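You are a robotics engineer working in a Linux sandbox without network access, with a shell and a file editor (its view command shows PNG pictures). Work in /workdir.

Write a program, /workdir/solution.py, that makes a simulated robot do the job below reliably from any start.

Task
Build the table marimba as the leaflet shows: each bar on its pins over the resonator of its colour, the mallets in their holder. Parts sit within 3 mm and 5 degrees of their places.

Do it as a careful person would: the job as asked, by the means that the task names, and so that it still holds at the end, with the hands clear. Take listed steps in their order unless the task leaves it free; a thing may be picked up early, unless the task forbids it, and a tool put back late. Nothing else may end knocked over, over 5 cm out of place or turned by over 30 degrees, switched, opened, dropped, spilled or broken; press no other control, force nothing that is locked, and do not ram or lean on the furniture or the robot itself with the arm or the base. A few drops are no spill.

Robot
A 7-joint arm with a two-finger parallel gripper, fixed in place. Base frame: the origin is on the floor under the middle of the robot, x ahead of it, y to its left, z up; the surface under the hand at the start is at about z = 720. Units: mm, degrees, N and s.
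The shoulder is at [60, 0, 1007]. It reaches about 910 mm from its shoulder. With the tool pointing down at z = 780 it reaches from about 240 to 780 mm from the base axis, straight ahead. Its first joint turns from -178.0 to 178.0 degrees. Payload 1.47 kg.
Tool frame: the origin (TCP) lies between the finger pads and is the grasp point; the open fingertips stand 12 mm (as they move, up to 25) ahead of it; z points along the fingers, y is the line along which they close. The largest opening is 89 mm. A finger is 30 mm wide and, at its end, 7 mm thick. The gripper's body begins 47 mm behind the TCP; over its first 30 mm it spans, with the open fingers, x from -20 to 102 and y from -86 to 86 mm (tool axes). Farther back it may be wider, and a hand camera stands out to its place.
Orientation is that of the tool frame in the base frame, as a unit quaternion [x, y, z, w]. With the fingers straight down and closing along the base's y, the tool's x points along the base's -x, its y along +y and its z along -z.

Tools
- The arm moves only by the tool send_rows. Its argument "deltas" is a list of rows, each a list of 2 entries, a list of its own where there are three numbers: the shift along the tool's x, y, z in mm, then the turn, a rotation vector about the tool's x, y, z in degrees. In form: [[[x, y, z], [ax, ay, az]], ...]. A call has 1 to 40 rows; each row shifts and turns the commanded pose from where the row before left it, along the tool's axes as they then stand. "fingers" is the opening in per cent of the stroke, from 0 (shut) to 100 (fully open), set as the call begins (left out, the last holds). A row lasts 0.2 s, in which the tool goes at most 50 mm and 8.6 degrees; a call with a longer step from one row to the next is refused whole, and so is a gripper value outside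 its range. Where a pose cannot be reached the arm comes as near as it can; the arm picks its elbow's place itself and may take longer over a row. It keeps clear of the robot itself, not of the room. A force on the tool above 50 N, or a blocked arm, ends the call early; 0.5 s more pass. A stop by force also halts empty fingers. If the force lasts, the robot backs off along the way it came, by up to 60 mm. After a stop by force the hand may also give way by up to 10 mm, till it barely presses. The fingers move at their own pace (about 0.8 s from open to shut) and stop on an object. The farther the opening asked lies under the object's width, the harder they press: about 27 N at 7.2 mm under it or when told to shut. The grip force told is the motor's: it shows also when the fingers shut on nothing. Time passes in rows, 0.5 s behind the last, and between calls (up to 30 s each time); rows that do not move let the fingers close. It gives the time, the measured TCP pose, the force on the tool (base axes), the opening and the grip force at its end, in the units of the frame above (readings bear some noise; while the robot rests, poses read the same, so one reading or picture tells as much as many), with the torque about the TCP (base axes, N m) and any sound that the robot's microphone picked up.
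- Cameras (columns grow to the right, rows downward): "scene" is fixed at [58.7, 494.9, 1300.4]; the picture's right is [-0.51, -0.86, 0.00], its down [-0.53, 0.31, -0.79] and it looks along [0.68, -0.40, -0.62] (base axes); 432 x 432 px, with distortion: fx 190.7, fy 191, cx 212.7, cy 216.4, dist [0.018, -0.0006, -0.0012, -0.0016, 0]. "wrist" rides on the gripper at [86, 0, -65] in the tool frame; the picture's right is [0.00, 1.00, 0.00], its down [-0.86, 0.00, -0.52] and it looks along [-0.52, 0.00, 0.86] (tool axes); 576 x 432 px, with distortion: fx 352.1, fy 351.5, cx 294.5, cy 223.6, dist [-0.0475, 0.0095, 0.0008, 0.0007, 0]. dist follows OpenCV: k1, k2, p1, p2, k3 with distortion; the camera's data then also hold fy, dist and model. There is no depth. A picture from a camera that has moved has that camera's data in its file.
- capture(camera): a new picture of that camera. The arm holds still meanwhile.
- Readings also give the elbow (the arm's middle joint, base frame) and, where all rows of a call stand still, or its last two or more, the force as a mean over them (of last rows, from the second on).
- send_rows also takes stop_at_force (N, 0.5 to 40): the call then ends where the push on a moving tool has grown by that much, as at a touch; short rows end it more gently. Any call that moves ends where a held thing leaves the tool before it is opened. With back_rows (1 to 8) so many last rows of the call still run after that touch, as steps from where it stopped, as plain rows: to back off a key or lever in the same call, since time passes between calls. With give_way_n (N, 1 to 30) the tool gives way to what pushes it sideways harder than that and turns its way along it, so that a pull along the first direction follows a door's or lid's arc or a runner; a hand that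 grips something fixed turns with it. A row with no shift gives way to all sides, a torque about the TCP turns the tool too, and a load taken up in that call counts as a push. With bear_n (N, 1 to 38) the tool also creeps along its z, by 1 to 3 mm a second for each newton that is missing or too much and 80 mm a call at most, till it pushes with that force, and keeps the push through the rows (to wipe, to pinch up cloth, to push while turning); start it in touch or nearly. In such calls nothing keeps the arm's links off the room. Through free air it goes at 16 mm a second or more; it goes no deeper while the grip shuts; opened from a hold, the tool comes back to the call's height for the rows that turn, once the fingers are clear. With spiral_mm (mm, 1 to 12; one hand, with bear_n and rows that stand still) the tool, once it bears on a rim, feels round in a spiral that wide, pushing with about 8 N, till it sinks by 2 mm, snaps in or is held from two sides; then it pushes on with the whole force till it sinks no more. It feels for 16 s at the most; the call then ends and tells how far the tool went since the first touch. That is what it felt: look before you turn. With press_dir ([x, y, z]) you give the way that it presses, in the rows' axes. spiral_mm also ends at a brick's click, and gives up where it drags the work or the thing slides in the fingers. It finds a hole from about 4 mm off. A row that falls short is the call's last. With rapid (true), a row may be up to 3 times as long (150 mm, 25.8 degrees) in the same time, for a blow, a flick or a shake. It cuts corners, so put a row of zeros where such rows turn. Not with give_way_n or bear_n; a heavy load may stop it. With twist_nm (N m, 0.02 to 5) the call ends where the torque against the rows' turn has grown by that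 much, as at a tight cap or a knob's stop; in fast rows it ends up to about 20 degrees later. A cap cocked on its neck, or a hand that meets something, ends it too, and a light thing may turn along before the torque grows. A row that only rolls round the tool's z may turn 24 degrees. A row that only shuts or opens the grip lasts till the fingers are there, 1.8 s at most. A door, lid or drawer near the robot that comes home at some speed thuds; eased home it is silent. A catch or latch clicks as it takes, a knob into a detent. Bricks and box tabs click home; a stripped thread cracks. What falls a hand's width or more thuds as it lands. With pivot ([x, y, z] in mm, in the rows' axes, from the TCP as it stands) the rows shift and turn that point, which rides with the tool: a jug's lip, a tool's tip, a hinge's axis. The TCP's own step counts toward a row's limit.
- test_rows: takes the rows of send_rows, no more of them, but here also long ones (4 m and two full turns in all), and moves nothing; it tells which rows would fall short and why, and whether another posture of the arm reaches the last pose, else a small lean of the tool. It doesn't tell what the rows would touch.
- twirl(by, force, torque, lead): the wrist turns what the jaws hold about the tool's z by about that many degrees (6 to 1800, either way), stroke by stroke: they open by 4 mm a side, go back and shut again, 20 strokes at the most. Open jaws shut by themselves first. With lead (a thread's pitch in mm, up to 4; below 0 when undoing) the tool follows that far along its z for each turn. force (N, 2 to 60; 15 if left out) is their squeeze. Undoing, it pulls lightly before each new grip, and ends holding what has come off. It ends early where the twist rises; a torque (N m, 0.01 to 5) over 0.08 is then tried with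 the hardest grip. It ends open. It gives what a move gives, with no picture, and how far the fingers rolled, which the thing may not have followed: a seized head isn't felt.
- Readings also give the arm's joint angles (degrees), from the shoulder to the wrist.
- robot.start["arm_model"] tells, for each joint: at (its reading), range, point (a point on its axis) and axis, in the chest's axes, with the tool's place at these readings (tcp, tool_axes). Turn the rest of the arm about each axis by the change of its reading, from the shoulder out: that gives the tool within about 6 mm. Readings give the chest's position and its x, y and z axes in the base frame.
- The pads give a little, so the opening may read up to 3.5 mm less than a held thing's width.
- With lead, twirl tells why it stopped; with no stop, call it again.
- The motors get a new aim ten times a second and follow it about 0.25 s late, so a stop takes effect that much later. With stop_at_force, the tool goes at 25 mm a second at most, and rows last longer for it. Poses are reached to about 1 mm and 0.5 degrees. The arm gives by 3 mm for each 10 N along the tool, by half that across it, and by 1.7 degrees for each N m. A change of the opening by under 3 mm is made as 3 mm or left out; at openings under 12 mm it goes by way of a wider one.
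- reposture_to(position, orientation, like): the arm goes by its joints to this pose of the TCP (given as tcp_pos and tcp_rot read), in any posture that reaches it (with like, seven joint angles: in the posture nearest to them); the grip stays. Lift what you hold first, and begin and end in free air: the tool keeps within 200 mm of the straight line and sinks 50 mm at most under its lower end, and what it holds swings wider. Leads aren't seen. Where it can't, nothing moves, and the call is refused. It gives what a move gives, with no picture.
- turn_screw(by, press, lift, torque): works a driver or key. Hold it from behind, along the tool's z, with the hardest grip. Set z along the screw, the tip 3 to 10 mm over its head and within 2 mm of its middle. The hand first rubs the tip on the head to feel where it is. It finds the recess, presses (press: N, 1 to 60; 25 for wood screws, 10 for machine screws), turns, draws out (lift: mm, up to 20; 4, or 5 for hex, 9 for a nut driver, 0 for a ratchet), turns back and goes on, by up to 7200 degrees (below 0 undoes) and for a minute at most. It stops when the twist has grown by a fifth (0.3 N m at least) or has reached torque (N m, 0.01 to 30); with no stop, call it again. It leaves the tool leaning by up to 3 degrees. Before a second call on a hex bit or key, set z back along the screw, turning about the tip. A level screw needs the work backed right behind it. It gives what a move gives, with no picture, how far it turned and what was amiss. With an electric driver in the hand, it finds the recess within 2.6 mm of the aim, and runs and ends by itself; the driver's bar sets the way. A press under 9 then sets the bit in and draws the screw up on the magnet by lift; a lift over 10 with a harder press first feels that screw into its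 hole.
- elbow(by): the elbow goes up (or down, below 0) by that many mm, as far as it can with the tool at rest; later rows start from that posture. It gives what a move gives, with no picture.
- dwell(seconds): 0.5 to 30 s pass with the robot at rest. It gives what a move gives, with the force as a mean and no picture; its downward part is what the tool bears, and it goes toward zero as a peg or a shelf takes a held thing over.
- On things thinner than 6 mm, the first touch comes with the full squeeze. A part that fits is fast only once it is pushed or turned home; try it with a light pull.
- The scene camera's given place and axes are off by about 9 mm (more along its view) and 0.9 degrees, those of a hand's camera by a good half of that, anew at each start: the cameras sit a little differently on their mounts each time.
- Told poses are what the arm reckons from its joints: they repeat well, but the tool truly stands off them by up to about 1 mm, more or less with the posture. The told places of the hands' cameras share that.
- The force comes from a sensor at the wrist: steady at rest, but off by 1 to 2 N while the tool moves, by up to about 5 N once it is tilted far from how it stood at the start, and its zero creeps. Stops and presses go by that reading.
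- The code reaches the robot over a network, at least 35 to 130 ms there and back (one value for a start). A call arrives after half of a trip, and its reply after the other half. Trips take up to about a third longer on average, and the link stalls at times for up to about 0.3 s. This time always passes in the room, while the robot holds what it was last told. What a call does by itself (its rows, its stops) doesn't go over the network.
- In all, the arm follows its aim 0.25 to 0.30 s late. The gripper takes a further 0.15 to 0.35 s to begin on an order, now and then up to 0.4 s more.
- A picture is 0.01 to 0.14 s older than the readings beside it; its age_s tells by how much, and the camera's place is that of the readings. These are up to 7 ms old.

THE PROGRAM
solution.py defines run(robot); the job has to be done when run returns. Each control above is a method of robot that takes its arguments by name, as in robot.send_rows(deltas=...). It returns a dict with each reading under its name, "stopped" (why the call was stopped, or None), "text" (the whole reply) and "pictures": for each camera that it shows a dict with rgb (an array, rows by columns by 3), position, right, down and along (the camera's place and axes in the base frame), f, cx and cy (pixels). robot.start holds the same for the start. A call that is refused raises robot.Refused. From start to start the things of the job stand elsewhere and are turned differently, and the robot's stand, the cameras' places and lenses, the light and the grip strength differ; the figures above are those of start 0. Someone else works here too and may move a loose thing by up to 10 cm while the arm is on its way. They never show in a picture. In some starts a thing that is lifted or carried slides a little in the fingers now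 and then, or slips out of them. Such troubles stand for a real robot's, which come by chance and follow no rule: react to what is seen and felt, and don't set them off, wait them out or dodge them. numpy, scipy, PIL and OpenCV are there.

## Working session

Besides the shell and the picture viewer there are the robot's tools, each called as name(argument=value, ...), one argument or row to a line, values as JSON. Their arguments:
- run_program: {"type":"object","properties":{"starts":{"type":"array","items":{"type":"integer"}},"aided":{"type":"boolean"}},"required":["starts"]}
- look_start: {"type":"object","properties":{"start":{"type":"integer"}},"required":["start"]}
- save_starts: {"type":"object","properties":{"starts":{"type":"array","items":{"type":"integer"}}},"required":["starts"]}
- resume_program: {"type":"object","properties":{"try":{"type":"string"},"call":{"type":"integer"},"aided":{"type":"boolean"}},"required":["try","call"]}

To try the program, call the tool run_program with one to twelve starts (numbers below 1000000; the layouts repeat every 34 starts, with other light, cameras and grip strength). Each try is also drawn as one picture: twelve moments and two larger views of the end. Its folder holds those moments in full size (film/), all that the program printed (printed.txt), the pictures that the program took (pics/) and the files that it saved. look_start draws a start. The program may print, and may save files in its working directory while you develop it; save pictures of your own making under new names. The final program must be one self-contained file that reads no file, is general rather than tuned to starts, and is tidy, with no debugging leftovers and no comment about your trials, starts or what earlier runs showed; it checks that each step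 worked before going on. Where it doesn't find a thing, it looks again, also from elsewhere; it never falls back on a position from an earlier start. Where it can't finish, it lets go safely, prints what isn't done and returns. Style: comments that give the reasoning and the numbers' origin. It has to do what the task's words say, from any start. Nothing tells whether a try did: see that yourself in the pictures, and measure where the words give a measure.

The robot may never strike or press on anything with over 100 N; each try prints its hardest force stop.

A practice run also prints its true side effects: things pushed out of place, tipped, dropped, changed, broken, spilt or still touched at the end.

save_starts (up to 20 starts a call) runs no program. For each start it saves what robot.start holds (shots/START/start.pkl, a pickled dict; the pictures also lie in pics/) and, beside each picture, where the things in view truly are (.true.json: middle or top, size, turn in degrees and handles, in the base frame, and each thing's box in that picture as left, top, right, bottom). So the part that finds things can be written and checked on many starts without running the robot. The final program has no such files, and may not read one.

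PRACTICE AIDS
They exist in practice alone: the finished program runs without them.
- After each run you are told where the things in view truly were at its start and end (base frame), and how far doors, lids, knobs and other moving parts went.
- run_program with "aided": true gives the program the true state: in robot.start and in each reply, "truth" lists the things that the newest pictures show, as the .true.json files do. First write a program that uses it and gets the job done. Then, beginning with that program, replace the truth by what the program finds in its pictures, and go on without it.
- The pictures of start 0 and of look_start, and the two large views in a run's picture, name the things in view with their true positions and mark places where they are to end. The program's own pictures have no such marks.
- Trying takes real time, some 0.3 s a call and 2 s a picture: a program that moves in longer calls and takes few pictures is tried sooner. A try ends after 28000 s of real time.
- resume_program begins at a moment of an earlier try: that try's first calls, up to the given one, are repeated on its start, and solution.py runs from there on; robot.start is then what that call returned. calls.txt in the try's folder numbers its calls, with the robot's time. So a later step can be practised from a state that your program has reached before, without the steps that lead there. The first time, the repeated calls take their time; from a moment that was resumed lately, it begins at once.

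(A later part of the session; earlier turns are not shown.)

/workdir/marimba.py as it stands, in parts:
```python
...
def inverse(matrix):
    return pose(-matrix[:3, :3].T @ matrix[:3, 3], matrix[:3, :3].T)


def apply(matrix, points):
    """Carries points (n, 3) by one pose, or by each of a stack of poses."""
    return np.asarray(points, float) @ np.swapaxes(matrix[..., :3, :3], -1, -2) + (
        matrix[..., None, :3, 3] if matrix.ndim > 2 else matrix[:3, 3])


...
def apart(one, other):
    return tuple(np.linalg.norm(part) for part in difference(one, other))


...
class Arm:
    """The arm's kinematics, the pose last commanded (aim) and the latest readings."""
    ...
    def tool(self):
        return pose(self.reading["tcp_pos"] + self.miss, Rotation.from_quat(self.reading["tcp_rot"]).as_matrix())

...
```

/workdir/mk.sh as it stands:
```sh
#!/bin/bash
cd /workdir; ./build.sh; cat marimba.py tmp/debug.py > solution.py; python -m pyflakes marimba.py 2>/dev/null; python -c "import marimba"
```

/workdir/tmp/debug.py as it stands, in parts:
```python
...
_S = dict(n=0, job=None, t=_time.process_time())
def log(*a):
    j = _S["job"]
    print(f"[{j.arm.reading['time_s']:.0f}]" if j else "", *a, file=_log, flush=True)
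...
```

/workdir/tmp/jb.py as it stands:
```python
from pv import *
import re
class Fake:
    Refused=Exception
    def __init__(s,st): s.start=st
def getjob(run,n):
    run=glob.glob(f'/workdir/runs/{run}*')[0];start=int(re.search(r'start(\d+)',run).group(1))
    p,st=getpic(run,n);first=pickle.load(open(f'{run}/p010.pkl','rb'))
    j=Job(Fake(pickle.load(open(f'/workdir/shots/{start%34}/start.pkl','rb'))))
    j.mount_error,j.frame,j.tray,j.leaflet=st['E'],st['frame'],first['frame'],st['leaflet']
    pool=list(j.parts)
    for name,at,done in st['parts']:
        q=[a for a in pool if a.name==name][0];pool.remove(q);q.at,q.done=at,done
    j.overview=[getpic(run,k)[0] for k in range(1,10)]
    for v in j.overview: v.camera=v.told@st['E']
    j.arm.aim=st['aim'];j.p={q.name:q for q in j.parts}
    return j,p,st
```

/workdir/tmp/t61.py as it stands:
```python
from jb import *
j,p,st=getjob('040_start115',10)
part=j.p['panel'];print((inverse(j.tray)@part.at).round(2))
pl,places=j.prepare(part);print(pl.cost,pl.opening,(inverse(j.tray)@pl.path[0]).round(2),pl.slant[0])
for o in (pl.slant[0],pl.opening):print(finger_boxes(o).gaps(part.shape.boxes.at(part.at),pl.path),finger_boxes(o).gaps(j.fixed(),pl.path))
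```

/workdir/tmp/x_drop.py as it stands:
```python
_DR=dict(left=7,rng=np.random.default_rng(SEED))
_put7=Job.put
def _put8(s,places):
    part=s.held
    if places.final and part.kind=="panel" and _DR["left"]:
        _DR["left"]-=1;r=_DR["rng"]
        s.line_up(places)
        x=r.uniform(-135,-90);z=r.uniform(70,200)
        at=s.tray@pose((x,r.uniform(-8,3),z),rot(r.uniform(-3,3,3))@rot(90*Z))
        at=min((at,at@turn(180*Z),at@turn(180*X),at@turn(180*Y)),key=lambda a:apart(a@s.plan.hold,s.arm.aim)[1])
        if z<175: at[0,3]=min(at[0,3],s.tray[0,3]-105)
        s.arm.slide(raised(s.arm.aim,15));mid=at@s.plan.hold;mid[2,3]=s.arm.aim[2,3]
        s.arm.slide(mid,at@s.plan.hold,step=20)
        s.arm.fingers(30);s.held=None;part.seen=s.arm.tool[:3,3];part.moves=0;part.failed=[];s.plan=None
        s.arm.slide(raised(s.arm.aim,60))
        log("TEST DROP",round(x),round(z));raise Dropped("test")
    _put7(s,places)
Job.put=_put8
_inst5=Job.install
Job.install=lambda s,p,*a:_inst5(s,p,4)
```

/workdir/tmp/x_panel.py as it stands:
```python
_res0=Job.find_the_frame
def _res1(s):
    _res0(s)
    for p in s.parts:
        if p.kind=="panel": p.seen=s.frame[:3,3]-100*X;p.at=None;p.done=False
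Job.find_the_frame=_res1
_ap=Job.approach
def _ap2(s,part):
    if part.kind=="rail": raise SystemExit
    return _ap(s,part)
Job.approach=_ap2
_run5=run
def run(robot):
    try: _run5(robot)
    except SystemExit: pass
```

```bash
cd /workdir; sed -n 1,360p src/g_job.py
```

```text
# --------------------------------------------------------------------------------------------------- job

# Views of the kit about the frame's origin: the camera's place, the point it looks at and its yaw. Together they
# show the tray and the table round it twice over, and the frame from four sides.
SURVEY = [((-80, 330, 450), (-60, 350, 20), 0), ((-10, 430, 400), (-30, 360, 20), 70), ((-30, 230, 370), (0, 60, 110), 90),
          ((-130, 0, 390), (20, 0, 110), 135), ((-110, 0, 410), (-150, 0, 20), 0), ((-30, -230, 370), (0, -60, 110), -90),
          ((-10, -410, 420), (-30, -340, 20), -70), ((-80, -320, 450), (-60, -340, 20), 0)]
# The same for checking the work: from both ends and from the front.
INSPECTION = [((-60, 200, 400), (0, 50, 130), 60), ((-175, 0, 370), (-15, 0, 110), 135), ((-60, -250, 420), (0, -90, 130), -60)]


def viewpoint(eye, target, yaw):
    """The tool's pose that has the camera look from eye at target, the picture's top towards yaw."""
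    along = unit(np.subtract(target, eye))
    right = unit(np.cross(along, rot(yaw * Z) @ X))
    return pose(eye, np.c_[right, np.cross(along, right), along]) @ inverse(MOUNT)


class Job:
    def __init__(self, robot):
        self.robot, self.arm, self.parts = robot, Arm(robot), kit()
        self.frame = self.tray = self.leaflet = None
        self.mount_error = np.eye(4)
        self.held = self.plan = None        # the part in the fingers, and the Plan that says how it is held
        self.held_width, self.overview = 0.0, []

    # ---- what is where

    def surroundings(self):
        """The boxes of table, tray and leaflet. Till they are found, all up to 200 mm over the table counts."""
        if self.tray is None:
            return Boxes.of([(150, 1200, -700, 700, 0, TABLE_Z + 200)])
        return Boxes.join([TRAY.at(self.tray)] + ([] if self.leaflet is None else [LEAFLET.boxes.at(self.leaflet)]))

    def boxes_of(self, done, without=None):
        return Boxes.join(part.shape.boxes.at(part.at) for part in self.parts
                          if part.at is not None and part.done == done and part is not without)

    def fixed(self, without=None):
        """The boxes of what stays put: the surroundings, the frame and the parts that are built in."""
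        frame = NOTHING if self.frame is None else FRAME.boxes.at(self.frame)
        return Boxes.join([self.surroundings(), frame, self.boxes_of(True, without)])

    def things(self, without=None):
        return Boxes.join([self.fixed(without), self.boxes_of(False, without)])

    def planner(self, part):
        return Planner(self.arm, self.fixed(part), self.boxes_of(False, part), BESIDE_TRAY.at(self.tray), part.failed)

    def look(self):
        data = self.robot.capture(camera="wrist")["pictures"]["wrist"]
        self.arm.compare(told_pose(data))
        return Picture(data, self.arm.opening, self.arm.mount, self.mount_error)

    def look_from(self, views):
        """Pictures from those of the views (eye, target, yaw) that the arm can take, at another yaw if need be."""
        pictures = []
        for eye, target, yaw in views:
            for twist in (0, 30, -30, 60, -60):
                view = viewpoint(eye, target, yaw + twist)
                if self.load().gaps(self.things(), view)[0] < 20:
                    continue
                try:
                    self.travel(view)
                except Trouble:
                    continue
                pictures.append(self.look())
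                break
        return pictures

    def look_all_over(self, shift=(0, 0, 0), twist=0):
        return self.look_from((apply(self.tray, np.add(eye, shift)), apply(self.tray, target), yaw + twist)
                              for eye, target, yaw in SURVEY)

    def find_the_frame(self):
        """Finds the frame from high up, then pins it down together with the camera's seat on the hand."""
        for attempt, (x, y) in enumerate(((520, 0), (520, 200), (520, -200), (400, 0), (620, 0))):
            for picture in self.look_from([((min(x, 540), y, 1270), (x, y, TABLE_Z), 0)]):
                yaws = np.arange(-30, 31, 2.5) if attempt else (-2.5, 0, 2.5)
                at, match = find_frame(picture, pose((x + 30, y, TABLE_Z)), 160, yaws)
                if match.edges > 0.8 and match.count > 150:
                    self.frame = self.tray = pose((*at[:2, 3], TABLE_Z), rot(rot_vector(at[:3, :3])[2] * Z))
                    self.leaflet = find_leaflet(self.frame, [picture])[0]
                    self.overview = [picture] + self.look_all_over()
                    fitted = calibrate(self.frame, self.overview)
                    if fitted:
                        self.frame, self.mount_error = fitted
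                        self.tray = self.frame
                        at, match = find_leaflet(self.frame, self.overview)
                        self.leaflet = at if match.good else None
                        return
        raise Trouble("the frame is not to be seen")

    def track_frame(self, pictures):
        """Measures the frame anew, as it has some 3 mm of play in the tray; what is built in goes with it.

        Seen together with a part it shares that picture's errors, and these drop out. But one picture may show few
        edges across the frame, so it takes several to tell of a larger shift.
        """
        boxes = Boxes.join([self.surroundings(), self.boxes_of(True), self.boxes_of(False)] +
                           ([self.held.shape.boxes.at(self.arm.tool @ inverse(self.plan.hold))] if self.held else []))
        searches = [(WIDE[2:], 0.3, 0.05)] + (len(pictures) > 1) * [((12, 9) + WIDE, 5, 0)]
        fits = []
        for reaches, play, bonus in searches:
            at = fit(FRAME, self.frame, pictures, boxes, reaches, (play, play, 0.5, 0.03, 0.03, play / 6))
            fits.append((Match(FRAME, at, pictures, boxes).edges + bonus, at))
        edges, at = max(fits, key=lambda pair: pair[0])
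        if edges > 0.55:
            shift, vector = difference(self.frame, at)
            before, self.frame = self.frame, nudge(self.frame, shift * (1, 1, 0), vector * Z)
            for part in self.parts:
                if part.done:
                    part.at = self.frame @ inverse(before) @ part.at

    def assign(self, sightings):
        """Gives each part the best of its sightings (part, pose, Match) that no other part has taken."""
        for part, at, _ in sorted(sightings, key=lambda sighting: -sighting[2].score - 0.3 * sighting[2].ends):
            # No part lies inside another, the tray or the leaflet, whose drawings look like parts.
            others = Boxes.join([other.shape.boxes.at(other.at) for other in self.parts if other.at is not None] +
                                [TRAY.pick([1]).at(self.tray)] +
                                ([] if self.leaflet is None else [LEAFLET.boxes.at(self.leaflet).grown(-4)]))
            others = others.pick(others.half[:, 0] > 2)         # a bar may well be on its pins
            if part.at is None and part.shape.boxes.gaps(others, at)[0] > -4:
                part.at = at

    def missing(self):
        return [part for part in self.parts if part.at is None and part is not self.held]

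    def locate(self, pictures, around=None, reach=750):
        """Looks in pictures for the parts whose place isn't known."""
        if around is None:
            around = apply(self.tray, (-100, 0, 0))
            self.assign([(part, *seen) for part in self.missing()
                         for seen in packed(part, self.tray, pictures, self.things())])
        # A part that another one hides matches only once that one is known, so there are several rounds.
        wanted = None
        while wanted != self.missing():
            wanted, things = self.missing(), self.things()
            found = {name: find(part, pictures, things, around, reach, self.places(part).goals[0])
                     for name, part in {part.name: part for part in wanted}.items()}
            self.assign([(part, *seen) for part in wanted for seen in found[part.name]])

    def look_round(self, place, height, aside):
        """Looks at a place from two sides, from that high and that far aside, and checks the loose parts near it."""
        target = np.r_[place[:2], TABLE_Z + 30]
        inward, far = -unit(target * (1, 1, 0)), np.linalg.norm(target[:2])
        eye = target + inward * (far - np.clip(far - 60, 430, 950 - height)) + height * Z       # where the arm gets to
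        heading = np.degrees(np.arctan2(target[1], target[0]))
        self.recheck(self.look_from((eye + side * aside * np.cross(Z, inward), target, heading - side * 75)
                                    for side in (1, -1)), target, 250)

    def look_for(self, part, around):
        """Looks for a part where it was last, then all over from ever new places, and closely at traces of its paint."""
        if part.at is None and part.kind == "panel":        # from straight above it would be seen edge on
            self.recheck(self.look_at_frame(), self.frame[:3, 3], 250)
        if part.at is None and around is not None:
            self.look_round(around, 370, 70)
        for shift, twist in (((0, 0, 0), 0), ((-45, 0, 25), 25), ((50, 0, 0), -25)):
            if part.at is None:
                self.overview = self.look_all_over(shift, twist)
                self.recheck(self.overview, None, 750)
            if part.at is None and part.colour:
                for place in specks(part.colour, self.overview, self.things(), self.tray):
                    if part.at is None:
                        self.look_round(place + shift, 270, 130 + twist)
        if part.at is None:
            raise Trouble(f"the {part.name} is not to be seen")

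    def recheck(self, pictures, around, reach, closely=None):
        """Checks the loose parts that pictures should show; those that have been moved are looked for in them.

        The part to be checked closely is measured anew even if it seems to be where it was.
        """
        for part in self.parts:
            if part.at is None or part.done or (around is not None and np.linalg.norm(part.at[:3, 3] - around) > reach):
                continue
            boxes = self.things(part)
            views = nearest_views(pictures, part.at[:3, 3], boxes)
            match = Match(part.shape, part.at, views, boxes) if views else None
            if match and match.count > 25 and (part is closely or not match.confirms):
                # One picture tells height poorly, so unless it clearly says otherwise the height stays as known.
                kept = settle(part, part.at, views, boxes, (5, 5, 0.3, 0.7, 0.7, 6))
                loose = settle(part, part.at, views, boxes, reaches=(12, 9) + WIDE)
                at, match = loose if loose[1].edges > kept[1].edges + 0.07 else kept
                if part.kind == "panel" and len(views) == 1:        # edge on, it tells nothing of a shift in its plane
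                    at = fit(part.shape, part.at, views, boxes, WIDE, (0.02, 5, 0.02, 0.7, 0.01, 3), part.at[:3, :3])
                    match = Match(part.shape, at, views, boxes)
                if match.confirms:
                    part.at = at
                elif match.score < 0.7:
                    part.at = None
        if pictures and self.missing():
            self.locate(pictures, around, reach)

    # ---- getting about

    def load(self):
        """The boxes of the hand and of what it holds, in the tool's frame."""
        hand = hand_boxes(self.arm.opening)
        return Boxes.join([hand, self.held.shape.boxes.at(inverse(self.plan.hold))]) if self.held else hand

    def free(self, path, things, room):
        """Whether the load keeps that much room along a path, or no less than it has at the path's ends."""
        gaps = self.load().gaps(things, path)
        return gaps.min() > min(room, gaps[0] - 1, gaps[-1] - 1)

    def ways_up(self, start, things, height):
        """Free straight ways (their middle and top) from a pose to where the load is above a height.

        Near full stretch the arm cannot rise straight up: the hand has to lean outward or come nearer in.
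        """
        lift, outward = max(0.0, height - self.load().lowest(start)), unit(start[:3, 3] * (1, 1, 0))
        for inward, lean in ((0, 0), (0, 12), (50, 0), (0, 24), (100, 0), (50, 24), (160, 0), (-60, 0)):
            top = nudge(start, lift * Z - inward * outward, lean * np.cross(outward, Z))
            line = [between(start, top, share) for share in np.linspace(0, 1, 7)]
            if self.free(line, things, 6):
                yield line[3::3]

    def travel(self, target, then=None):
        """Goes to a pose, over the top of all things, in a posture from which the pose then is in reach too."""
        arm, things = self.arm, self.things()
        far, turned = apart(arm.aim, target)
        ahead = [target] + ([] if then is None else [then])
        if (far < 130 and turned < 20 and arm.reaches(ahead) and
                self.free([between(arm.aim, target, share) for share in np.linspace(0, 1, 8)], things, 6)):
            return self.arrive(arm.slide(target))
        # The tallest things are the mallets: 170 mm in the tray and 220 mm in their holder.
        tallest = TABLE_Z + (220 if any(part.done and part.kind == "mallet" for part in self.parts) else 170)
        for height, by_home in itertools.product(tallest + np.array((35, 90, 170)), (False, True)):
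            for way in self.ways_up(target, things, height):
                end, joints = way[-1], arm.posture(ahead[::-1] + way)
                if joints is not None:
                    break
            else:
                continue
            straight_up = raised(arm.aim, max(0.0, height - self.load().lowest(arm.aim)))
            start = next((way[-1] for way in self.ways_up(arm.aim, things, height) if arm.reaches(way)), straight_up)
            stops = [arm.solve(start, arm.joints), joints[-1]]
            stops[0] = arm.joints if stops[0] is None else stops[0]
            if by_home:         # a posture with the hand high and pointing down, halfway round
                stops.insert(1, np.mean(stops, 0) * (1, 0, 0, 0, 0, 0, 1) + (0, -10, 0, 90, 0, 80, 0))
            arcs = [[arm.chain(one + share * (other - one))[0] for share in np.linspace(0, 1, 20)]
                    for one, other in zip(stops, stops[1:])]
            if all(self.free(arc, things, 22) for arc in arcs):
                if sum(apart(arm.aim, start)) > 3:
                    self.arrive(arm.slide(start, step=40))
                tops = [arc[-1] for arc in arcs[:-1]] + [end]
                if all(arm.swing(top, stop) for top, stop in zip(tops, stops[1:])):
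                    return self.arrive(sum(apart(end, target)) < 0.1 or arm.slide(target, step=40))
                self.arrive(went=True)
        raise Trouble("there is no free way")

    def check_hold(self):
        part = self.held
        if part and self.arm.opening < self.held_width - 4:
            self.held_width, part.seen = self.arm.opening, self.arm.tool[:3, 3]
            if self.held_width > 4:
                raise Trouble(f"the fingers slipped onto a thinner piece of the {part.name}")
            self.held = None
            raise Dropped(f"the {part.name} slipped out of the fingers")

    def arrive(self, went):
        """Checks a move: the part is still held, nothing was in the way, and the tool is where it should be."""
        if apart(self.arm.tool, self.arm.aim)[0] > 2:
            self.arm.send([STILL] * 3)      # it may not have come to rest yet
        self.check_hold()
        far, turned = apart(self.arm.tool, self.arm.aim)
        if far > 2 or turned > 1:       # more than the arm's usual error: it has been told something else
            self.arm.aim = self.arm.tool
        if not went or far > 6 or turned > 3:
            raise Trouble("a move was cut short")

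    # ---- taking and putting

    def places(self, part):
        """The Places of a part's seat. Of twins, the first takes the farther seat unless it is at the nearer one."""
        def nearness(other):
            return apply(inverse(self.frame), other.at[:3, 3])[0] if other.at is not None else 0

        taken = [other for other in self.parts if other.name == part.name and other.done and other is not part]
        side = -np.sign(nearness(taken[0])) if taken else 1
        if not taken and part.at is not None and apart(part.at, seats(part, self.frame, -1)[0])[0] < 15:
            side = -1
        # A tube that is in its hole slides home by itself, so fingers held aslant may let go of it early.
        drops = (0, 5, 10, 15) if part.kind == "resonator" else (0,)
        goals, rise = seats(part, self.frame, side), way_in(part) + HOVER
        point = apply(raised(goals[0], rise), lattice((-6, 6), (-6, 6), [-147])) if part.kind == "mallet" else []
        return Places(goals, drops, rise, point, True)

    def seat_near(self, part, at):
        return min(self.places(part).goals, key=lambda goal: sum(apart(goal, at)))

    def resting_places(self, part):
        """Places to lay a part down in. A resonator or a mallet goes on bare ground near by, best where a grip at
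        45 degrees can take it and stand it up. The panel is laid on its clips, with its middle 6 mm past
        them: it tips, and raises an edge."""
        if part.kind == "panel":
            turns = [rot(yaw * Z) @ rot(roll * X) for yaw, roll in lattice((-90, 90), (-90, 90))]
            return [Places(self.tray @ spread_over([(-108, -5, 27.5)], turns), (0, 4), 30, [], False)]
        planner, things, places = self.planner(part), self.things(part), self.places(part)
        upright = things.pick(things.middle[:, 2] > TABLE_Z + 5)
        spots = lattice(range(-260, 41, 30), (-540, -500, -300, 300, 360, 480, 520), [0])
        spots[:, 2] = np.where((abs(spots - TRAY.middle[1]) < TRAY.half[1])[:, :2].all(1), TRAY_TOP, 0)
        handy, bare = [], []
        # Near spots come first; beside the tray, the hand might meet things that are not of the kit.
        remote = np.linalg.norm(apply(self.tray, spots) - part.at[:3, 3], axis=1) + 2 * np.maximum(abs(spots[:, 1]) - 440, 0)
        for spot in apply(self.tray, spots[remote.argsort()]):
            yaws = np.degrees(np.arctan2(spot[1], spot[0])) + np.sign(spot[1]) * np.array((-60, 60, -100, 100, 0, 180))
            lying = spread_over([spot + (0.7 - part.shape.corners[0, 0]) * Z], [rot(yaw * Z) @ rot(-90 * Y) for yaw in yaws])
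            lying = [at for at in lying[part.shape.boxes.gaps(upright, lying) > 10] if self.bare(part, at)]
            bare += lying
            handy += itertools.islice((at for at in lying if planner.choose(at, part.grips, places)), 1)
            if len(handy) > 3:
                break
        rolls = [turn(np.degrees(part.shape.droop) * Y) @ turn(roll * Z) for roll in range(0, 360, 90)]
        return [Places(np.array([at @ roll for at in poses for roll in rolls]), (0, 4, 8), 40, [], False)
                for poses in (handy, bare) if poses]

    def bare(self, part, at):
        """Whether the ground under a pose is of one level and looks plain: no edge of anything, nothing unknown."""
        ground = apply(at, lattice([part.shape.corners[0, 0]], range(-24, 25, 6), range(-int(part.shape.length) - 10, 20, 6)))
        on_tray = (abs(apply(inverse(self.tray), ground) - TRAY.middle[1]) < TRAY.half[1] + 1)[:, :2].all(1)
        views = [view for view in self.overview if view.sees(ground + Z, self.things()).all()]
        if on_tray.any() != on_tray.all() or not views:
            return False
        colours = cv2.remap(views[0].rgb, views[0].project(ground)[0][None], None, cv2.INTER_LINEAR)[0]
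        tints = colours / (colours.sum(1, keepdims=True) + 1)       # shadows change the brightness alone
        return np.percentile(abs(tints - np.median(tints, 0)).max(1), 92) < 0.025

    def prepare(self, part):
        """A Plan for a part and its Places: its seat, or just a better place to take it from."""
        if part.grips is None:
            part.grips, part.spare_grips = grips(part)
        places = self.places(part)
        plan = self.planner(part).choose(part.at, part.grips, places)
        if part.spare_grips and (plan is None or (plan.cost > 10 and not part.moves)):
            for aside in self.resting_places(part) if part.moves < 4 else []:
                other = self.planner(part).choose(part.at, part.grips + part.spare_grips, aside)
                if other and (plan is None or other.cost < plan.cost - 3):
                    return other, aside
                if plan:
                    break
        return plan, places

    def face(self, part, before, on, opening):
        """Brings the hand before a part. Says whether a picture from there shows the part where it was thought."""
        arm, planned = self.arm, part.at
        if arm.opening > opening + 3 or (arm.opening < opening - 3 and self.load().lowest(arm.aim) > TABLE_Z + 150):
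            arm.fingers(opening)
        self.travel(before, on)
        if abs(arm.opening - opening) > 3:
            arm.fingers(opening)
        picture = self.look()
        self.recheck([picture], part.seen, 220, part)
        if part.at is None or not Match(part.shape, part.at, [picture], self.things(part)).confirms:
            part.at = None
            return False
        far, turned = apart(planned, part.at)
        return far < 6 and turned < 8
```

```bash
cd /workdir; sed -n 361,710p src/g_job.py
```

```text
    def drag(self, part):
        """Drags a part that the hand has no room to take. The pads have more friction on it than the ground has."""
        arm, path = self.arm, None
        # At first it gets another look, and the other parts get their turn, which may make room.
        if part.cornered and apply(part.at, part.shape.corners)[:, 2].max() < TABLE_Z + 70:
            path = self.planner(part).dragging(part.shape, part.at, OPEN_GROUND.at(self.tray))
        if path is None:
            part.at, part.cornered = None, True
            raise Trouble(f"the hand finds no room to take the {part.name}")
        over, on, after = path
        part.failed.append(after)       # if the part is dragged again, it did fail
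        if self.face(part, over, on, 0):
            if arm.slide(raised(on, 10), step=5, feel=5) and not arm.slide(raised(on, -10), step=2, feel=4):
                arm.press(5, after[:3, 3] - on[:3, 3], give_way_n=2, stop_at_force=20)
                part.seen = part.seen + after[:3, 3] - on[:3, 3]
            part.at = None
            self.arrive(arm.slide(raised(arm.aim, LIFT), step=12))

    def approach(self, part):
        """Plans a grip and brings the hand before it, till a picture from there shows the part where it was planned."""
        for _ in range(5):
            self.look_for(part, part.seen)
            part.seen = part.at[:3, 3]
            plan, places = self.prepare(part)
            self.plan = plan
            if plan is None:
                self.drag(part)
            elif self.face(part, plan.path[3], plan.path[0], plan.opening):
                paths, cost, _ = self.planner(part).takings(part.at, plan.width, plan.hold[None], plan.slant)
                if np.isfinite(cost[0]):
                    return plan._replace(path=paths[0]), places
        raise Trouble(f"the {part.name} is not where it seemed to be")

    def take(self, part, plan):
        arm, grip = self.arm, plan.path[0]
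        self.arrive(arm.slide(plan.path[2], grip @ pose(-35 * Z), step=20))
        # Fingertips that are to end just over something go on till they touch it: that gives the deepest hold.
        by_touch = not plan.slant and finger_boxes(plan.width + 1).gaps(
            Boxes.join([self.fixed(), part.shape.boxes.at(part.at)]), grip @ pose(1.5 * Z))[0] < 0
        if not arm.slide(grip @ pose(2 * by_touch * Z), step=4, feel=5):
            if apply(inverse(grip), arm.tool[:3, 3])[2] < -2:
                arm.slide(plan.path[3], step=15)
                part.at = None
                raise Trouble(f"the fingers met something on their way to the {part.name}")
        # The frame is light: a part that jams in it would drag it along.
        in_frame = part.shape.boxes.gaps(Boxes.join([FRAME.boxes.at(self.frame), self.boxes_of(True)]), part.at)[0] < -2
        arm.close_gently() if in_frame or plan.slant else arm.fingers(0)
        if plan.slant:
            arm.draw_up(30)
        # The pads give by up to 3.5 mm.
        if not plan.width - 4.5 < arm.opening < plan.width + 2.5:
            arm.fingers(plan.opening)
            arm.slide(plan.path[3], step=15)
            part.at = None
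            raise Trouble(f"the fingers did not close on the {part.name} as they should")
        self.held, self.plan = part, plan if plan.slant else plan._replace(hold=inverse(part.at) @ arm.aim)
        self.held_width, part.origin, part.at = arm.opening, part.at, None
        if in_frame:
            arm.draw_up(way_in(part) + 5)
        start = arm.aim
        self.arrive(arm.slide(raised(start, 6), raised(start, 16), raised(start, LIFT), step=12))

    def sight_held(self):
        """Looks at the held part and notes how it is held. Gives the picture."""
        part, picture = self.held, self.look()
        guess, things, axes = picture.tool @ inverse(self.plan.hold), self.things(), picture.tool[:3, :3]
        pad = picture.tool @ pose(14 * Z)

        def fitted(start, reaches, play, bonus=0.0):
            at = fit(part.shape, start, [picture], things, reaches, play, axes)
            return Match(part.shape, at, [picture], things, within=1.2).edges + bonus, at

        # One picture leaves depth and pitch vague, so unless it clearly says otherwise the part is as it was taken.
        firm = (0.4, 0.5, 0.4, 0.3, 0.3, 0.3)
        sliding = (6, 1, 6, 1, 8, 1)        # between flat pads it can only slide, and turn about their axis
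        if part.kind == "mallet":           # a round head turns every way, but cannot slide far and still be held
            firm, sliding = (1.5, 0.5, 0.1, 3, 3, 1), (3, 0.5, 1, 8, 8, 1)
        if part.kind == "panel":            # edge on, it shows nothing of a shift along it; its weight draws it down
            firm, sliding = (0.1, 0.5, 6, 0.3, 0.1, 0.3), (0.1, 1, 6, 1, 8, 1)
        fits = [fitted(guess, (6,) + WIDE[2:] if part.kind in ("resonator", "bar", "rail") else (12, 9) + WIDE, firm, 0.07),
                fitted(guess, (12, 9) + WIDE, sliding)]
        if max(score for score, _ in fits) < 0.75 and part.kind != "panel":
            slips = spread_over(lattice(range(-12, 13, 3), [0], range(-15, 10, 3)),
                                [rot(by * Y) for by in np.arange(-40, 41, 2.5)])
            search = Search(part.shape, [picture], NOTHING, guess[2, 3])
            fits += [fitted(at, WIDE, sliding) for at in search.best(pad @ slips @ inverse(pad) @ guess, (0.7,) * 6)[0]]
        score, at = max(fits, key=lambda pair: pair[0])
        if part.kind == "panel":            # so the pads' middle is taken to stay where it was along it
            at = at @ pose((apply(inverse(at), pad[:3, 3]) - apply(inverse(guess), pad[:3, 3])) * X)
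        if score > 0.55:
            self.plan = self.plan._replace(hold=inverse(at) @ picture.tool)
        return picture

    def line_up(self, places):
        """Holds the part over its goal and checks that by sight. Gives the tool's pose with the part in its goal."""
        part = self.held
        # A part that is being stood up may have swung in the fingers: it gets a first look well above the frame.
        stood_up = places.final and part.kind in ("resonator", "mallet") and angle(part.origin[:3, 2], Z) > 30
        high = [raised(self.plan.goal, up) @ self.plan.hold for up in (0, places.rise + 80)]
        for higher in (80 * (stood_up and self.arm.posture(high) is not None), 0, 0, 0, 0, 0):
            before = self.plan
            self.travel(raised(before.goal, places.rise + higher) @ before.hold, before.goal @ before.hold)
            picture = self.sight_held()
            far, turned = apart(before.hold, self.plan.hold)
            if far > 3 or turned > 3:       # it has slid: the fingers may need other room now
                plan = self.planner(part).choose(None, [Grips(before.width, self.plan.hold[None], np.zeros(1))], places)
                if plan is None:
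                    raise Trouble(f"the {part.name} has slid too far in the fingers")
                self.plan = self.plan._replace(goal=plan.goal, drop=plan.drop)
            elif not higher:
                if places.final:
                    self.track_frame([picture])
                    self.plan = self.plan._replace(goal=self.seat_near(part, self.plan.goal))
                return self.plan.goal @ self.plan.hold
        raise Trouble(f"the {part.name} keeps sliding in the fingers")

    def start_in(self, target, depth):
        """Starts a long part into its seat. Gives the target, mended by what was felt, or None if an end stays out.

        An end that lands beside its slot or dowel makes hardly any force, since the part turns in the fingers at
        0.4 N m, but it shows in the torque. That end is rubbed about in steps of 1.5 mm, less than its play.
        """
        arm = self.arm
        free, along, end = arm.wrench, self.plan.goal[:3, 0], np.zeros(3)
        for back, aside in ((0, 0), (1.5, 0), (0, 1.5), (0, -1.5), (1.5, -1.5), (1.5, 1.5), (3, 0)):
            tried = nudge(target, aside * np.cross(Z, end) - back * end)
            arm.slide(raised(tried, way_in(self.held) - depth), step=2)
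            self.check_hold()
            force, torque = arm.wrench - free
            tipping = np.cross(Z, torque) @ along
            if force[2] < 3 and abs(tipping) < 0.15:
                return tried
            end = end if end.any() else along * np.copysign(1, tipping)
        self.caught_at(end)
        return None

    def caught_at(self, end):
        """The ends of a long part are out of sight: where one catches, it may well stand out farther than thought."""
        self.plan = self.plan._replace(hold=inverse(nudge(self.plan.goal, 1.5 * end)) @ self.plan.goal @ self.plan.hold)

    def hangs_askew(self):
        """Whether the panel has gone in with one end only. In a weak grip it turns without a torque to tell of it."""
        self.sight_held()
        slope = (self.arm.aim @ inverse(self.plan.hold))[2, 0]      # 54 mm of slot make it 0.16
        if abs(slope) > 0.05:
            self.caught_at(np.sign(slope) * self.plan.goal[:3, 0])
        return abs(slope) > 0.05

    def lower(self, target):
        """Lowers the held part till it touches, or is as low as it is to go. Says whether it met anything."""
        arm, drop = self.arm, self.plan.drop
        above = arm.aim[2, 3] - target[2, 3]
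        end = raised(target, drop or -4)
        if above > 14:
            arm.slide(raised(target, above - 2), step=3)
        if above - drop < 14 or arm.slide(raised(end, 10), step=4.5, feel=7):
            arm.slide(end, step=2, feel=6)
        self.check_hold()
        return arm.tool[2, 3] > end[2, 3] + 0.7

    def work_in(self, target, search):
        """Helps a part that has stuck on its way in. Says whether it is home.

        On a taper it needs only a push and a hand that gives way; on a rim the hand has to search.
        """
        arm = self.arm
        for manner in [{"give_way_n": 2}] + search * [{"spiral_mm": 3}]:
            # A part that has missed its hole stands 11 mm too high at the least.
            left = arm.tool[2, 3] - target[2, 3] - self.plan.drop
            if left > 4.5 and (self.held.kind != "mallet" or left < HOLDER_DEPTH - 2):     # a point would only skid
                arm.press(min(1.5 + left / 12, 8), **manner)
                self.check_hold()
        left = arm.tool[2, 3] - target[2, 3] - self.plan.drop
        if self.plan.drop and left < -1:
            arm.slide(raised(arm.aim, -left), step=4)
        return left < 6

    def lean(self, target):
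        """Leaves a mallet as upright as it will stay: on its point it topples right across the hole's play.

        Moving the head 7 mm aside levers the point to one wall; moving it 3.6 mm to the other side then levers the
        point to the hole's middle. The stick rests on the rim, with its own middle 2 mm off the axis.
        """
        arm = self.arm
        outward = np.copysign(1, (target[:3, 3] - apply(self.frame, HOLDER_Y * Y)) @ target[:3, 1]) * Y
        down = raised(target, arm.tool[2, 3] - target[2, 3] - 0.5)
        up = raised(down, 2)
        arm.slide(up, up @ pose(-7 * outward), up @ pose(3.6 * outward), down @ pose(3.6 * outward), step=1)

    def put(self, places):
        """Brings the held part to its goal, lets go and checks in a picture that it is there."""
        part, arm = self.held, self.arm
        for attempt in range(5):
            target = self.line_up(places)
            height = arm.aim[2, 3]
            # The panel's slant is hard to see, so one end may meet its slot some mm after the other.
            for depth in {"panel": (4, 10), "rail": (4,)}.get(part.kind, ()):
                target = None if target is None else self.start_in(target, depth)
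            if target is not None:
                borne = self.lower(target)
                askew = part.kind == "panel" and self.hangs_askew()
                if not (borne or askew) and part.kind in ("panel", "rail", "bar"):
                    arm.draw_up(height - arm.tool[2, 3])
                    raise Trouble(f"nothing bears the {part.name}, so it is not held as it seemed")
                if not places.final or (not askew and self.work_in(target, attempt > 0)):
                    break
            arm.draw_up(height - arm.tool[2, 3])
            self.check_hold()
            if attempt % 2:
                self.look_at_frame()
        else:
            raise Trouble(f"the {part.name} does not go in")
        if places.final and part.kind == "mallet":
            self.lean(target)
        self.let_go(self.plan.goal)
        picture = self.look()
        if not places.final:
            part.moves += 1
            self.recheck([picture], part.seen, 150, part)
            return
        self.track_frame([picture])
        part.done = self.sits(part, [picture]) or self.sits(part, self.look_at_frame())
        if not part.done:
            part.at = None
            raise Trouble(f"the {part.name} did not stay in its place")
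        # With its head 5.5 mm off, a mallet's middle is 3 mm off: it is better set again.
        if part.kind == "mallet" and apart(part.at, self.plan.goal)[0] > 5.5 and part.moves < 2:
            part.done, part.moves = False, part.moves + 1

    def miss(self, part, at):
        """How far a part at a pose is out of its seat, at the worse end."""
        return np.linalg.norm(apply(at, part.shape.ends) - apply(self.seat_near(part, at), part.shape.ends), axis=1).max()

    def sits(self, part, pictures):
        """Whether pictures show a part in its seat. It is sought at the seat's height: depth is hard to see."""
        seat, things, leans = self.seat_near(part, part.at), self.things(part), part.kind == "mallet"
        fits = [fit(part.shape, guess, pictures, things, WIDE, (2, 2, 0.1, *[1 if leans else 0.1] * 2, 2))
                for guess in (leanings(seat) if leans else [seat])]
        edges, at = max(((Match(part.shape, at, pictures, things, within=1.5).edges, at) for at in fits),
                        key=lambda pair: pair[0])
        # In its seat a part shows some nine tenths of its edges, but with one end out of it still three quarters.
        if 0.65 < edges < 0.87 and len(pictures) > 1:
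            rivals = [other for other, _ in find(part, pictures, things, seat[:3, 3], 200, seat)
                      if apart(other, seat)[0] < 40] + [fit(part.shape, at, pictures, things)]
            if any(self.miss(part, other) > 4 + 8 * leans and
                   Match(part.shape, other, pictures, things, within=1.5).edges > edges + 0.08 for other in rivals):
                return False
        # No part has more than 2 mm of play where it meets what takes it; at a mallet's head that makes 9 mm.
        if self.miss(part, at) > 3 + 7 * leans or edges < (0.65 if len(pictures) > 1 else 0.83):
            return False
        part.at = at
        return True

    def look_at_frame(self):
        pictures = self.look_from((apply(self.frame, eye), apply(self.frame, target), yaw)
                                  for eye, target, yaw in INSPECTION)
        if not pictures:
            raise Trouble("the arm finds no way to look at the frame")
        self.track_frame(pictures)
        return pictures

    def let_go(self, at):
        """Opens the fingers a little and draws them straight up off the part, which is then at that pose."""
        part, arm, self.held = self.held, self.arm, None
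        part.at, part.seen = at, at[:3, 3]
        arm.fingers(self.plan.width + LET_GO)
        start = arm.aim
        arm.slide(raised(start, 5), raised(start, 25), raised(start, 70), step=15)

    def put_back(self):
        """Sets the held part down where it was taken from. It is looked for anew before the next go."""
        part = self.held
        self.plan = self.plan._replace(goal=part.origin, drop=0)
        try:
            self.travel(raised(part.origin, LIFT) @ self.plan.hold, part.origin @ self.plan.hold)
            self.lower(part.origin @ self.plan.hold)
        except Trouble:
            if self.held:
                self.arm.slide(raised(self.arm.aim, TABLE_Z - self.load().lowest(self.arm.aim)), step=4, feel=4)
        if self.held:
            self.let_go(self.arm.aim @ inverse(self.plan.hold))
        part.at = None

    def install(self, part, retries=4):
        """One go at a part, and at once another if it drops: where it fell, it may be in the way of the next."""
        self.plan = None
        try:
            self.look_for(part, part.seen)
            if not part.done and apart(part.at, self.seat_near(part, part.at))[0] < 4:      # it has dropped right in
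                part.done = self.sits(part, self.look_at_frame())
            while not part.done:
                plan, places = self.approach(part)
                self.take(part, plan)
                self.put(places)
        except Trouble as trouble:
            print(f"{part.name}: {trouble}")
            part.failed += [self.plan.path[0]] if self.plan else []
            if self.held:
                self.put_back()
            if isinstance(trouble, Dropped) and retries:
                self.install(part, retries - 1)

    def build(self):
        """Goes through the leaflet's steps. Each is checked from three sides before the next one covers it."""
        self.find_the_frame()
        self.locate(self.overview)
        resonators, panel, rails, bars, mallets = ([part for part in self.parts if part.kind == kind]
                                                   for kind in ("resonator", "panel", "rail", "bar", "mallet"))
        # Those that stand go first, the tallest first: they topple at a touch.
        resonators.sort(key=lambda part: 0 if part.at is None else -part.at[2, 3])
        for step in (resonators, panel, rails, bars[:4], bars, bars + mallets):
            for _ in range(6):
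                for part in step:
                    self.install(part)
                pictures = self.look_at_frame()
                for part in step:
                    if part.done and not self.sits(part, pictures):
                        print(f"{part.name}: it has left its place")
                        part.done, part.at = False, None
                if all(part.done for part in step):
                    break
            else:
                raise Trouble("a step of the leaflet could not be finished")

    def give_up(self):
        """Sets down what is held and takes the hand out of the way."""
        try:
            if self.held:
                self.put_back()
            self.arm.slide(raised(self.arm.aim, max(0.0, TABLE_Z + 250 - self.load().lowest(self.arm.aim))), feel=10)
        except Trouble as trouble:
            print("The hand could not be taken away:", trouble)


def run(robot):
    job = Job(robot)
    try:
        job.build()
    except Exception as trouble:        # whatever the cause, the hand must not be left holding a part
        print("Stopped:", trouble)
        job.give_up()
    left = [part.name for part in job.parts if not part.done]
    print("Not done: " + ", ".join(left) if left else "The marimba is built.")
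```

```bash
cd /workdir; export OMP_NUM_THREADS=1 OPENBLAS_NUM_THREADS=1; ./mk.sh; cd tmp; sed -i 's/,10)/,9)/' t61.py; python t61.py; cd ..; ls runs/040_start115; cat tmp/debug.py; sed -n '200,260p' runs/040_start115/calls.txt | cut -c1-260
```

```text
[[  0.04  -0.72   0.69 -90.77]
 [  1.     0.06   0.01  -5.97]
 [ -0.05   0.69   0.72  35.99]
 [  0.     0.     0.     1.  ]]
6.7070044885613065 33.73665953645474 [[  0.04   1.     0.07 -85.99]
 [  1.    -0.03  -0.06  -4.89]
 [ -0.05   0.07  -1.    59.39]
 [  0.     0.     0.     1.  ]] 26.736659536454738
[-0.05  6.02 25.   25.    5.53 24.31] [ 8.42  8.86 19.74 25.    7.04 16.12]
[ 2.58  8.88 25.   25.    8.39 24.7 ] [ 4.92  5.4  16.28 25.    3.58 12.66]
calls.txt
film
film.png
log.txt
p001.pkl
p002.pkl
p003.pkl
p004.pkl
p005.pkl
p006.pkl
p007.pkl
p008.pkl
p009.pkl
p010.pkl
p011.pkl
p012.pkl
p013.pkl
p014.pkl
p015.pkl
p016.pkl
p017.pkl
p018.pkl
p019.pkl
p020.pkl
p021.pkl
p022.pkl
p023.pkl
p024.pkl
p025.pkl
p026.pkl
p027.pkl
p028.pkl
p029.pkl
p030.pkl
p031.pkl
p032.pkl
p033.pkl
p034.pkl
p035.pkl
p036.pkl
p037.pkl
p038.pkl
p039.pkl
p040.pkl
p041.pkl
p042.pkl
p043.pkl
p044.pkl
p045.pkl
p046.pkl
p047.pkl
pics
printed.txt
solution.py


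# ---- debugging
import time as _time, pickle as _pickle, traceback as _tb
np.set_printoptions(precision=2, suppress=True, linewidth=200)
_log = open("log.txt", "w")
_S = dict(n=0, job=None, t=_time.process_time())
def log(*a):
    j = _S["job"]
    print(f"[{j.arm.reading['time_s']:.0f}]" if j else "", *a, file=_log, flush=True)
def _wrap(cls, name, after):
    f = getattr(cls, name)
    def g(self, *a, **k):
        try:
            r = f(self, *a, **k)
        except Trouble as e:
            log("  !", name, e); raise
        after(self, r, *a, **k)
        return r
    setattr(cls, name, g)
def _d(a, b): return np.concatenate(difference(a, b))
def _init(self, r, *a): _S["job"] = self
_wrap(Job, "__init__", _init)
def _look(self, p):
    _S["n"] += 1
    st = dict(rgb=cv2.imencode(".png", p.rgb.astype(np.uint8))[1], told=p.told, focal=p.focal, centre=p.centre, dist=p.dist, opening=self.arm.opening, E=self.mount_error, mount=self.arm.mount, miss=self.arm.miss,
              aim=self.arm.aim, frame=self.frame, leaflet=self.leaflet, parts=[(q.name, q.at, q.done) for q in self.parts], held=self.held and self.held.name, hold=self.plan and self.plan.hold, goal=self.plan and self.plan.goal)
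    _pickle.dump(st, open(f"p{_S['n']:03}.pkl", "wb"))
    log("  pic", _S["n"], "lag", _d(self.arm.aim, p.tool), "q", self.arm.joints.round())
_wrap(Job, "look", _look)
_wrap(Job, "find_the_frame", lambda s, r: log("frame", s.frame[:3, 3], rot_vector(s.frame[:3, :3]), "E", _d(np.eye(4), s.mount_error), "leaflet", s.leaflet is not None and s.leaflet[:3, 3]))
_wrap(Job, "locate", lambda s, r, *a: log("  located; missing", [p.name for p in s.missing()]))
def _prep(s, r, part):
    p = r[0]
    if p is None: return log(part.name.upper(), part.at[:3, 3].round(), "NO PLAN")
    log(part.name.upper(), part.at[:3, 3].round(), f"cost {p.cost:.1f} w{p.width:.0f}/{p.opening:.0f}{(p.slant is not None) * chr(83)} tilt {tilts(p.path[0]):.0f}/{tilts(p.goal @ p.hold):.0f} drop {p.drop:.0f} final {r[1].final}", "hold", p.hold[:3, 3])
_wrap(Job, "prepare", _prep)
_wrap(Job, "approach", lambda s, r, part: log("  approach: moved", _d(s.arm.aim, r[0].path[3])))
_wrap(Job, "take", lambda s, r, *a: log("  took: width", s.arm.opening, s.arm.reading["grasp_force"], "F", s.arm.reading["force"]))
def _send(s, r, rows, **k):
    _S["sends"] = _S.get("sends", 0) + 1
    if r and "by as much as was asked" not in r: log("  stop:", r[:18] if "by as much as was asked" in r else r[:150], "F", s.reading["force"], "T", s.reading["torque"], "w", s.opening)
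    t = s.reading["text"]
    for w in ("sound", "heard", "short"):
        if w in t and not r: log("  text:", t[max(0, t.index(w) - 60):t.index(w) + 100].replace("\n", " "))
_wrap(Arm, "send", _send)
def _swing(s, r, target, joints, splits=2):
    if not r or splits < 2 or abs(s.joints - joints).max() > 25: log("  swing", splits, r, s.reading["stopped"], joints.round(), s.joints.round())
_wrap(Arm, "swing", _swing)
_wrap(Job, "lower", lambda s, r, target: log("  lowered", _d(target, s.arm.tool), "F", s.arm.reading["force"], "T", s.arm.reading["torque"]))
_wrap(Arm, "press", lambda s, r, t, *a, **k: log("  PRESS", a, k, s.tool[:3, 3], "F", s.reading["force"]))
_wrap(Job, "work_in", lambda s, r, target, search: r or log("  NOT IN", _d(target, s.arm.tool)))
_si = Job.start_in
def _start(self, target, depth):
    n = _S.get("sends", 0); r = _si(self, target, depth)
    log("  start_in" if _S["sends"] - n == 1 else "  RUBBED", depth, _S["sends"] - n - 1, r is not None and _d(target, r), "W", self.arm.wrench.ravel())
    return r
Job.start_in = _start
_sh = Job.sight_held
def _sight(self):
    h = self.plan.hold; r = _sh(self)
    m = Match(self.held.shape, r.tool @ inverse(self.plan.hold), [r], self.things(), within=1.5)
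    log("  held: change", _d(inverse(h), inverse(self.plan.hold)), f"edges {m.edges:.2f} paint {m.paint:.2f} n {m.count}")
    return r
Job.sight_held = _sight
_tf = Job.track_frame
def _track(self, pictures):
    f = self.frame; r = _tf(self, pictures)
    if self.frame is f or apart(f, self.frame)[0] > 1.0: log("  FRAME", len(pictures), _d(f, self.frame)[[0, 1, 5]], "total", _d(self.tray, self.frame)[[0, 1, 5]])
    return r
Job.track_frame = _track
def _sits(s, r, part, pictures):
    seat = s.seat_near(part, part.at); m = Match(part.shape, part.at, pictures, s.things(part), within=1.5)
    log("  sits" if r else "  NOT SITTING", part.name, len(pictures), f"edges {m.edges:.2f} n {m.count}", _d(seat, part.at))
_wrap(Job, "sits", _sits)
for _n in ("travel", "put", "line_up", "look_for"): _wrap(Job, _n, lambda *a, **k: None)
_run = run
def run(robot):
    try:
        _run(robot)
    except Exception:
        log(_tb.format_exc()); print(_tb.format_exc()[-600:])
    log("cpu", round(_time.process_time() - _S["t"]), "pictures", _S["n"])
_b = Job.build
def _build(self):
    try: _b(self)
    except Trouble: raise
    except Exception: log("Error", _tb.format_exc()); raise
Job.build = _build
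_run2 = run
def run(robot):
    f = robot.reposture_to
    class R:
        def __getattr__(s, n): return getattr(robot, n)
        def reposture_to(s, **k):
            try: return f(**k)
            except robot.Refused as e:
                log("  REFUSED", str(e)[:220]); raise
    _run2(R())
_wrap(Arm, "close_gently", lambda s, r: log("  closed gently", s.opening, s.tool[:3, 3], "F", s.reading["force"]))
_wrap(Arm, "draw_up", lambda s, r, h: log("  drew up", round(h), s.opening, s.tool[:3, 3], "F", s.reading["force"]))
200 364.9 s reposture_to
201 368.4 s reposture_to
202 368.5 s capture
203 372.0 s reposture_to
204 372.0 s capture
205 376.6 s reposture_to
206 376.7 s capture
207 383.9 s send_rows
208 386.1 s reposture_to
209 387.7 s send_rows
210 387.9 s capture
211 389.3 s send_rows
212 391.8 s send_rows
213 394.8 s send_rows
214 397.4 s send_rows
215 399.0 s send_rows
216 400.7 s send_rows
217 401.9 s reposture_to
218 403.3 s send_rows
219 403.4 s capture
220 404.4 s send_rows
221 405.9 s send_rows
222 407.3 s send_rows
223 408.7 s send_rows
224 412.0 s reposture_to
225 412.1 s capture
226 415.3 s reposture_to
227 415.4 s capture
228 420.0 s reposture_to
229 420.0 s capture
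230 426.1 s send_rows
231 429.2 s reposture_to
232 430.8 s send_rows
233 430.9 s capture
234 432.3 s send_rows
235 434.1 s send_rows
236 435.5 s send_rows
237 437.2 s send_rows
238 438.9 s reposture_to
239 439.0 s capture
240 442.3 s reposture_to
241 442.4 s capture
242 446.9 s reposture_to
243 447.0 s capture
244 449.8 s reposture_to
245 449.9 s capture
246 453.2 s reposture_to
247 453.3 s capture
248 457.9 s reposture_to
249 457.9 s capture
250 465.5 s reposture_to
251 467.1 s send_rows
252 467.2 s capture
253 468.7 s send_rows
254 470.5 s send_rows
255 471.9 s send_rows
256 473.6 s send_rows
257 477.0 s reposture_to
258 477.1 s capture
259 480.4 s reposture_to
260 480.4 s capture
```

```bash
cd /workdir; export OMP_NUM_THREADS=1 OPENBLAS_NUM_THREADS=1; grep -v "swing\|  pic" runs/040_start115/log.txt | head -40 | cut -c1-200; cat >> tmp/debug.py <<'E'
_sl = Arm.slide
def _slide(self, *t, **k):
    w = self.wrench; r = _sl(self, *t, **k)
    if k.get("feel") == 5 and not r:
        d = (self.wrench - w) @ self.tool[:3, :3]
        if apart(self.tool, t[-1])[0] > 4: log("  FELT", apply(inverse(t[-1]), self.tool[:3, 3]), "tool-axes dF dT", d.ravel(), "at", (inverse(_S["job"].frame) @ self.tool)[:3].round(2).tolist(), self.reading["stopped"][:200])
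    return r
Arm.slide = _slide
E
./mk.sh; cat tmp/x_panel.py <(sed 's/SEED/1/' tmp/x_drop.py) > tmp/x_.py; python tmp/res.py 038_start115 46 tmp/x_.py
```

```text
[377]   located; missing []
[377] PANEL [466. -43. 759.] cost 5.4 w6/41S tilt 1/0 drop 0 final True hold [-0.    0.   33.03]
[388]   approach: moved [ 0.56 -0.02  0.12  0.02  0.41  0.02]
[395]   closed gently 6.5 [456.41 -43.99 792.1 ] F [-9.6, -0.7, 2.0]
[397]   drew up 30 6.1 [455.11 -44.39 823.7 ] F [0.1, -0.2, -0.6]
[399]   took: width 6.1 27.1 F [0.0, -0.1, -0.9]
[403]   held: change [ 0.    0.13 -1.37  0.02  0.   -0.07] edges 0.85 paint 1.00 n 22
[409] TEST DROP -112 194
[420]   located; missing []
[420] PANEL [484. -40. 756.] cost 6.7 w6/34S tilt 5/0 drop 0 final True hold [ 0.   -0.   33.03]
[431]   approach: moved [ 2.44 -0.06 -0.24  0.03  1.28 -0.09]
[436]   ! take the fingers met something on their way to the panel
[458]   located; missing []
[458] PANEL [484. -40. 756.] cost 6.7 w6/34S tilt 5/0 drop 0 final True hold [-0.    0.   33.03]
[467]   approach: moved [ 0.84 -0.01  0.1   0.02  0.55 -0.03]
[472]   ! take the fingers met something on their way to the panel
[496]   located; missing []
[496] PANEL [484. -40. 756.] cost 7.4 w6/34S tilt 5/0 drop 0 final True hold [ 45.     0.   -33.03]
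[504]   approach: moved [ 2.66 -0.16 -0.5   0.07  1.24 -0.04]
[509]   ! take the fingers met something on their way to the panel
[533]   located; missing []
[533] PANEL [484. -40. 756.] cost 7.4 w6/34S tilt 5/0 drop 0 final True hold [-45.    -0.    33.03]
[544]   approach: moved [ 2.23 -0.04 -0.15  0.02  1.21 -0.09]
[549]   ! take the fingers met something on their way to the panel
[571]   located; missing []
[571] PANEL [484. -40. 756.] cost 8.2 w6/34S tilt 17/20 drop 0 final True hold [-18.34  -0.    35.96]
[582]   approach: moved [ 1.72 -0.03 -0.    0.02  1.02 -0.07]
[587]   ! take the fingers met something on their way to the panel
[610]   located; missing []
[610] PANEL [484. -40. 756.] cost 8.3 w6/34S tilt 17/20 drop 0 final True hold [25.66  0.   35.96]
[619]   approach: moved [ 2.12 -0.02 -0.    0.01  1.25 -0.1 ]
[624]   ! take the fingers met something on their way to the panel
[639] cpu 46 pictures 47
038_start115 call 200
```

resume_program(
  try="038_start115",
  call=200,
)

```text
start 115: the program ran to its end; ended at 643 s after 141 calls; force stops 0; side effects: none; picture: runs/041_start115/film.png
truly, at the start (base frame, mm): red resonator middle [673.0, 253.0, 742.0], turned 117.0 degrees; red marimba bar middle [443.0, -350.0, 742.0], turned -90.0 degrees; orange resonator middle [656.0, -400.0, 777.0], turned -70.0 degrees; orange marimba bar middle [443.0, 205.0, 742.0], turned -90.0 degrees; yellow resonator middle [590.0, 370.0, 773.0], turned -90.0 degrees; yellow marimba bar middle [443.0, 315.0, 742.0], turned -90.0 degrees; green resonator middle [500.0, -400.0, 769.0], turned -83.0 degrees; green marimba bar middle [443.0, -295.0, 742.0], turned -90.0 degrees; teal resonator middle [654.0, 193.0, 765.0], turned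 -67.0 degrees; teal marimba bar middle [460.0, 418.0, 737.0], turned -144.0 degrees; blue resonator middle [590.0, -350.0, 761.0], turned -90.0 degrees; blue marimba bar middle [355.0, -407.0, 736.0], turned -99.0 degrees; purple resonator middle [643.0, 371.0, 757.0], turned -112.0 degrees; purple marimba bar middle [443.0, 260.0, 742.0], turned -90.0 degrees; inlaid front panel middle [451.0, -40.0, 753.0], turned -90.0 degrees; pin rail middle [407.0, -40.0, 745.0], turned -90.0 degrees
truly, at the end (base frame, mm): red resonator middle [576.0, 100.0, 805.0], turned 0.0 degrees; red marimba bar middle [443.0, -350.0, 742.0], turned -90.0 degrees; orange resonator middle [575.0, 55.0, 809.0], turned 0.0 degrees; orange marimba bar middle [443.0, 205.0, 742.0], turned -90.0 degrees; yellow resonator middle [575.0, 10.0, 813.0], turned 0.0 degrees; yellow marimba bar middle [443.0, 315.0, 742.0], turned -90.0 degrees; green resonator middle [575.0, -35.0, 817.0], turned 90.0 degrees; green marimba bar middle [443.0, -295.0, 742.0], turned -90.0 degrees; teal resonator middle [576.0, -80.0, 821.0], turned 180.0 degrees; teal marimba bar middle [460.0, 418.0, 737.0], turned -144.0 degrees; blue resonator middle [576.0, -125.0, 825.0], turned -180.0 degrees; blue marimba bar middle [355.0, -407.0, 736.0], turned -99.0 degrees; purple resonator middle [576.0, -170.0, 829.0], turned 90.0 degrees; purple marimba bar middle [443.0, 260.0, 742.0], turned -90.0 degrees; inlaid front panel middle [485.0, -40.0, 755.0], turned -92.0 degrees; pin rail middle [407.0, -40.0, 745.0], turned -90.0 degrees
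panel: test
panel: the fingers met something on their way to the panel
panel: the fingers met something on their way to the panel
panel: the fingers met something on their way to the panel
panel: the fingers met something on their way to the panel
panel: the fingers met something on their way to the panel
panel: the fingers met something on their way to the panel
Stopped: a step of the leaflet could not be finished
Not done: panel, rail, rail, red bar, orange bar, yellow bar, green bar, teal bar, blue bar, purple bar, mallet, mallet
```

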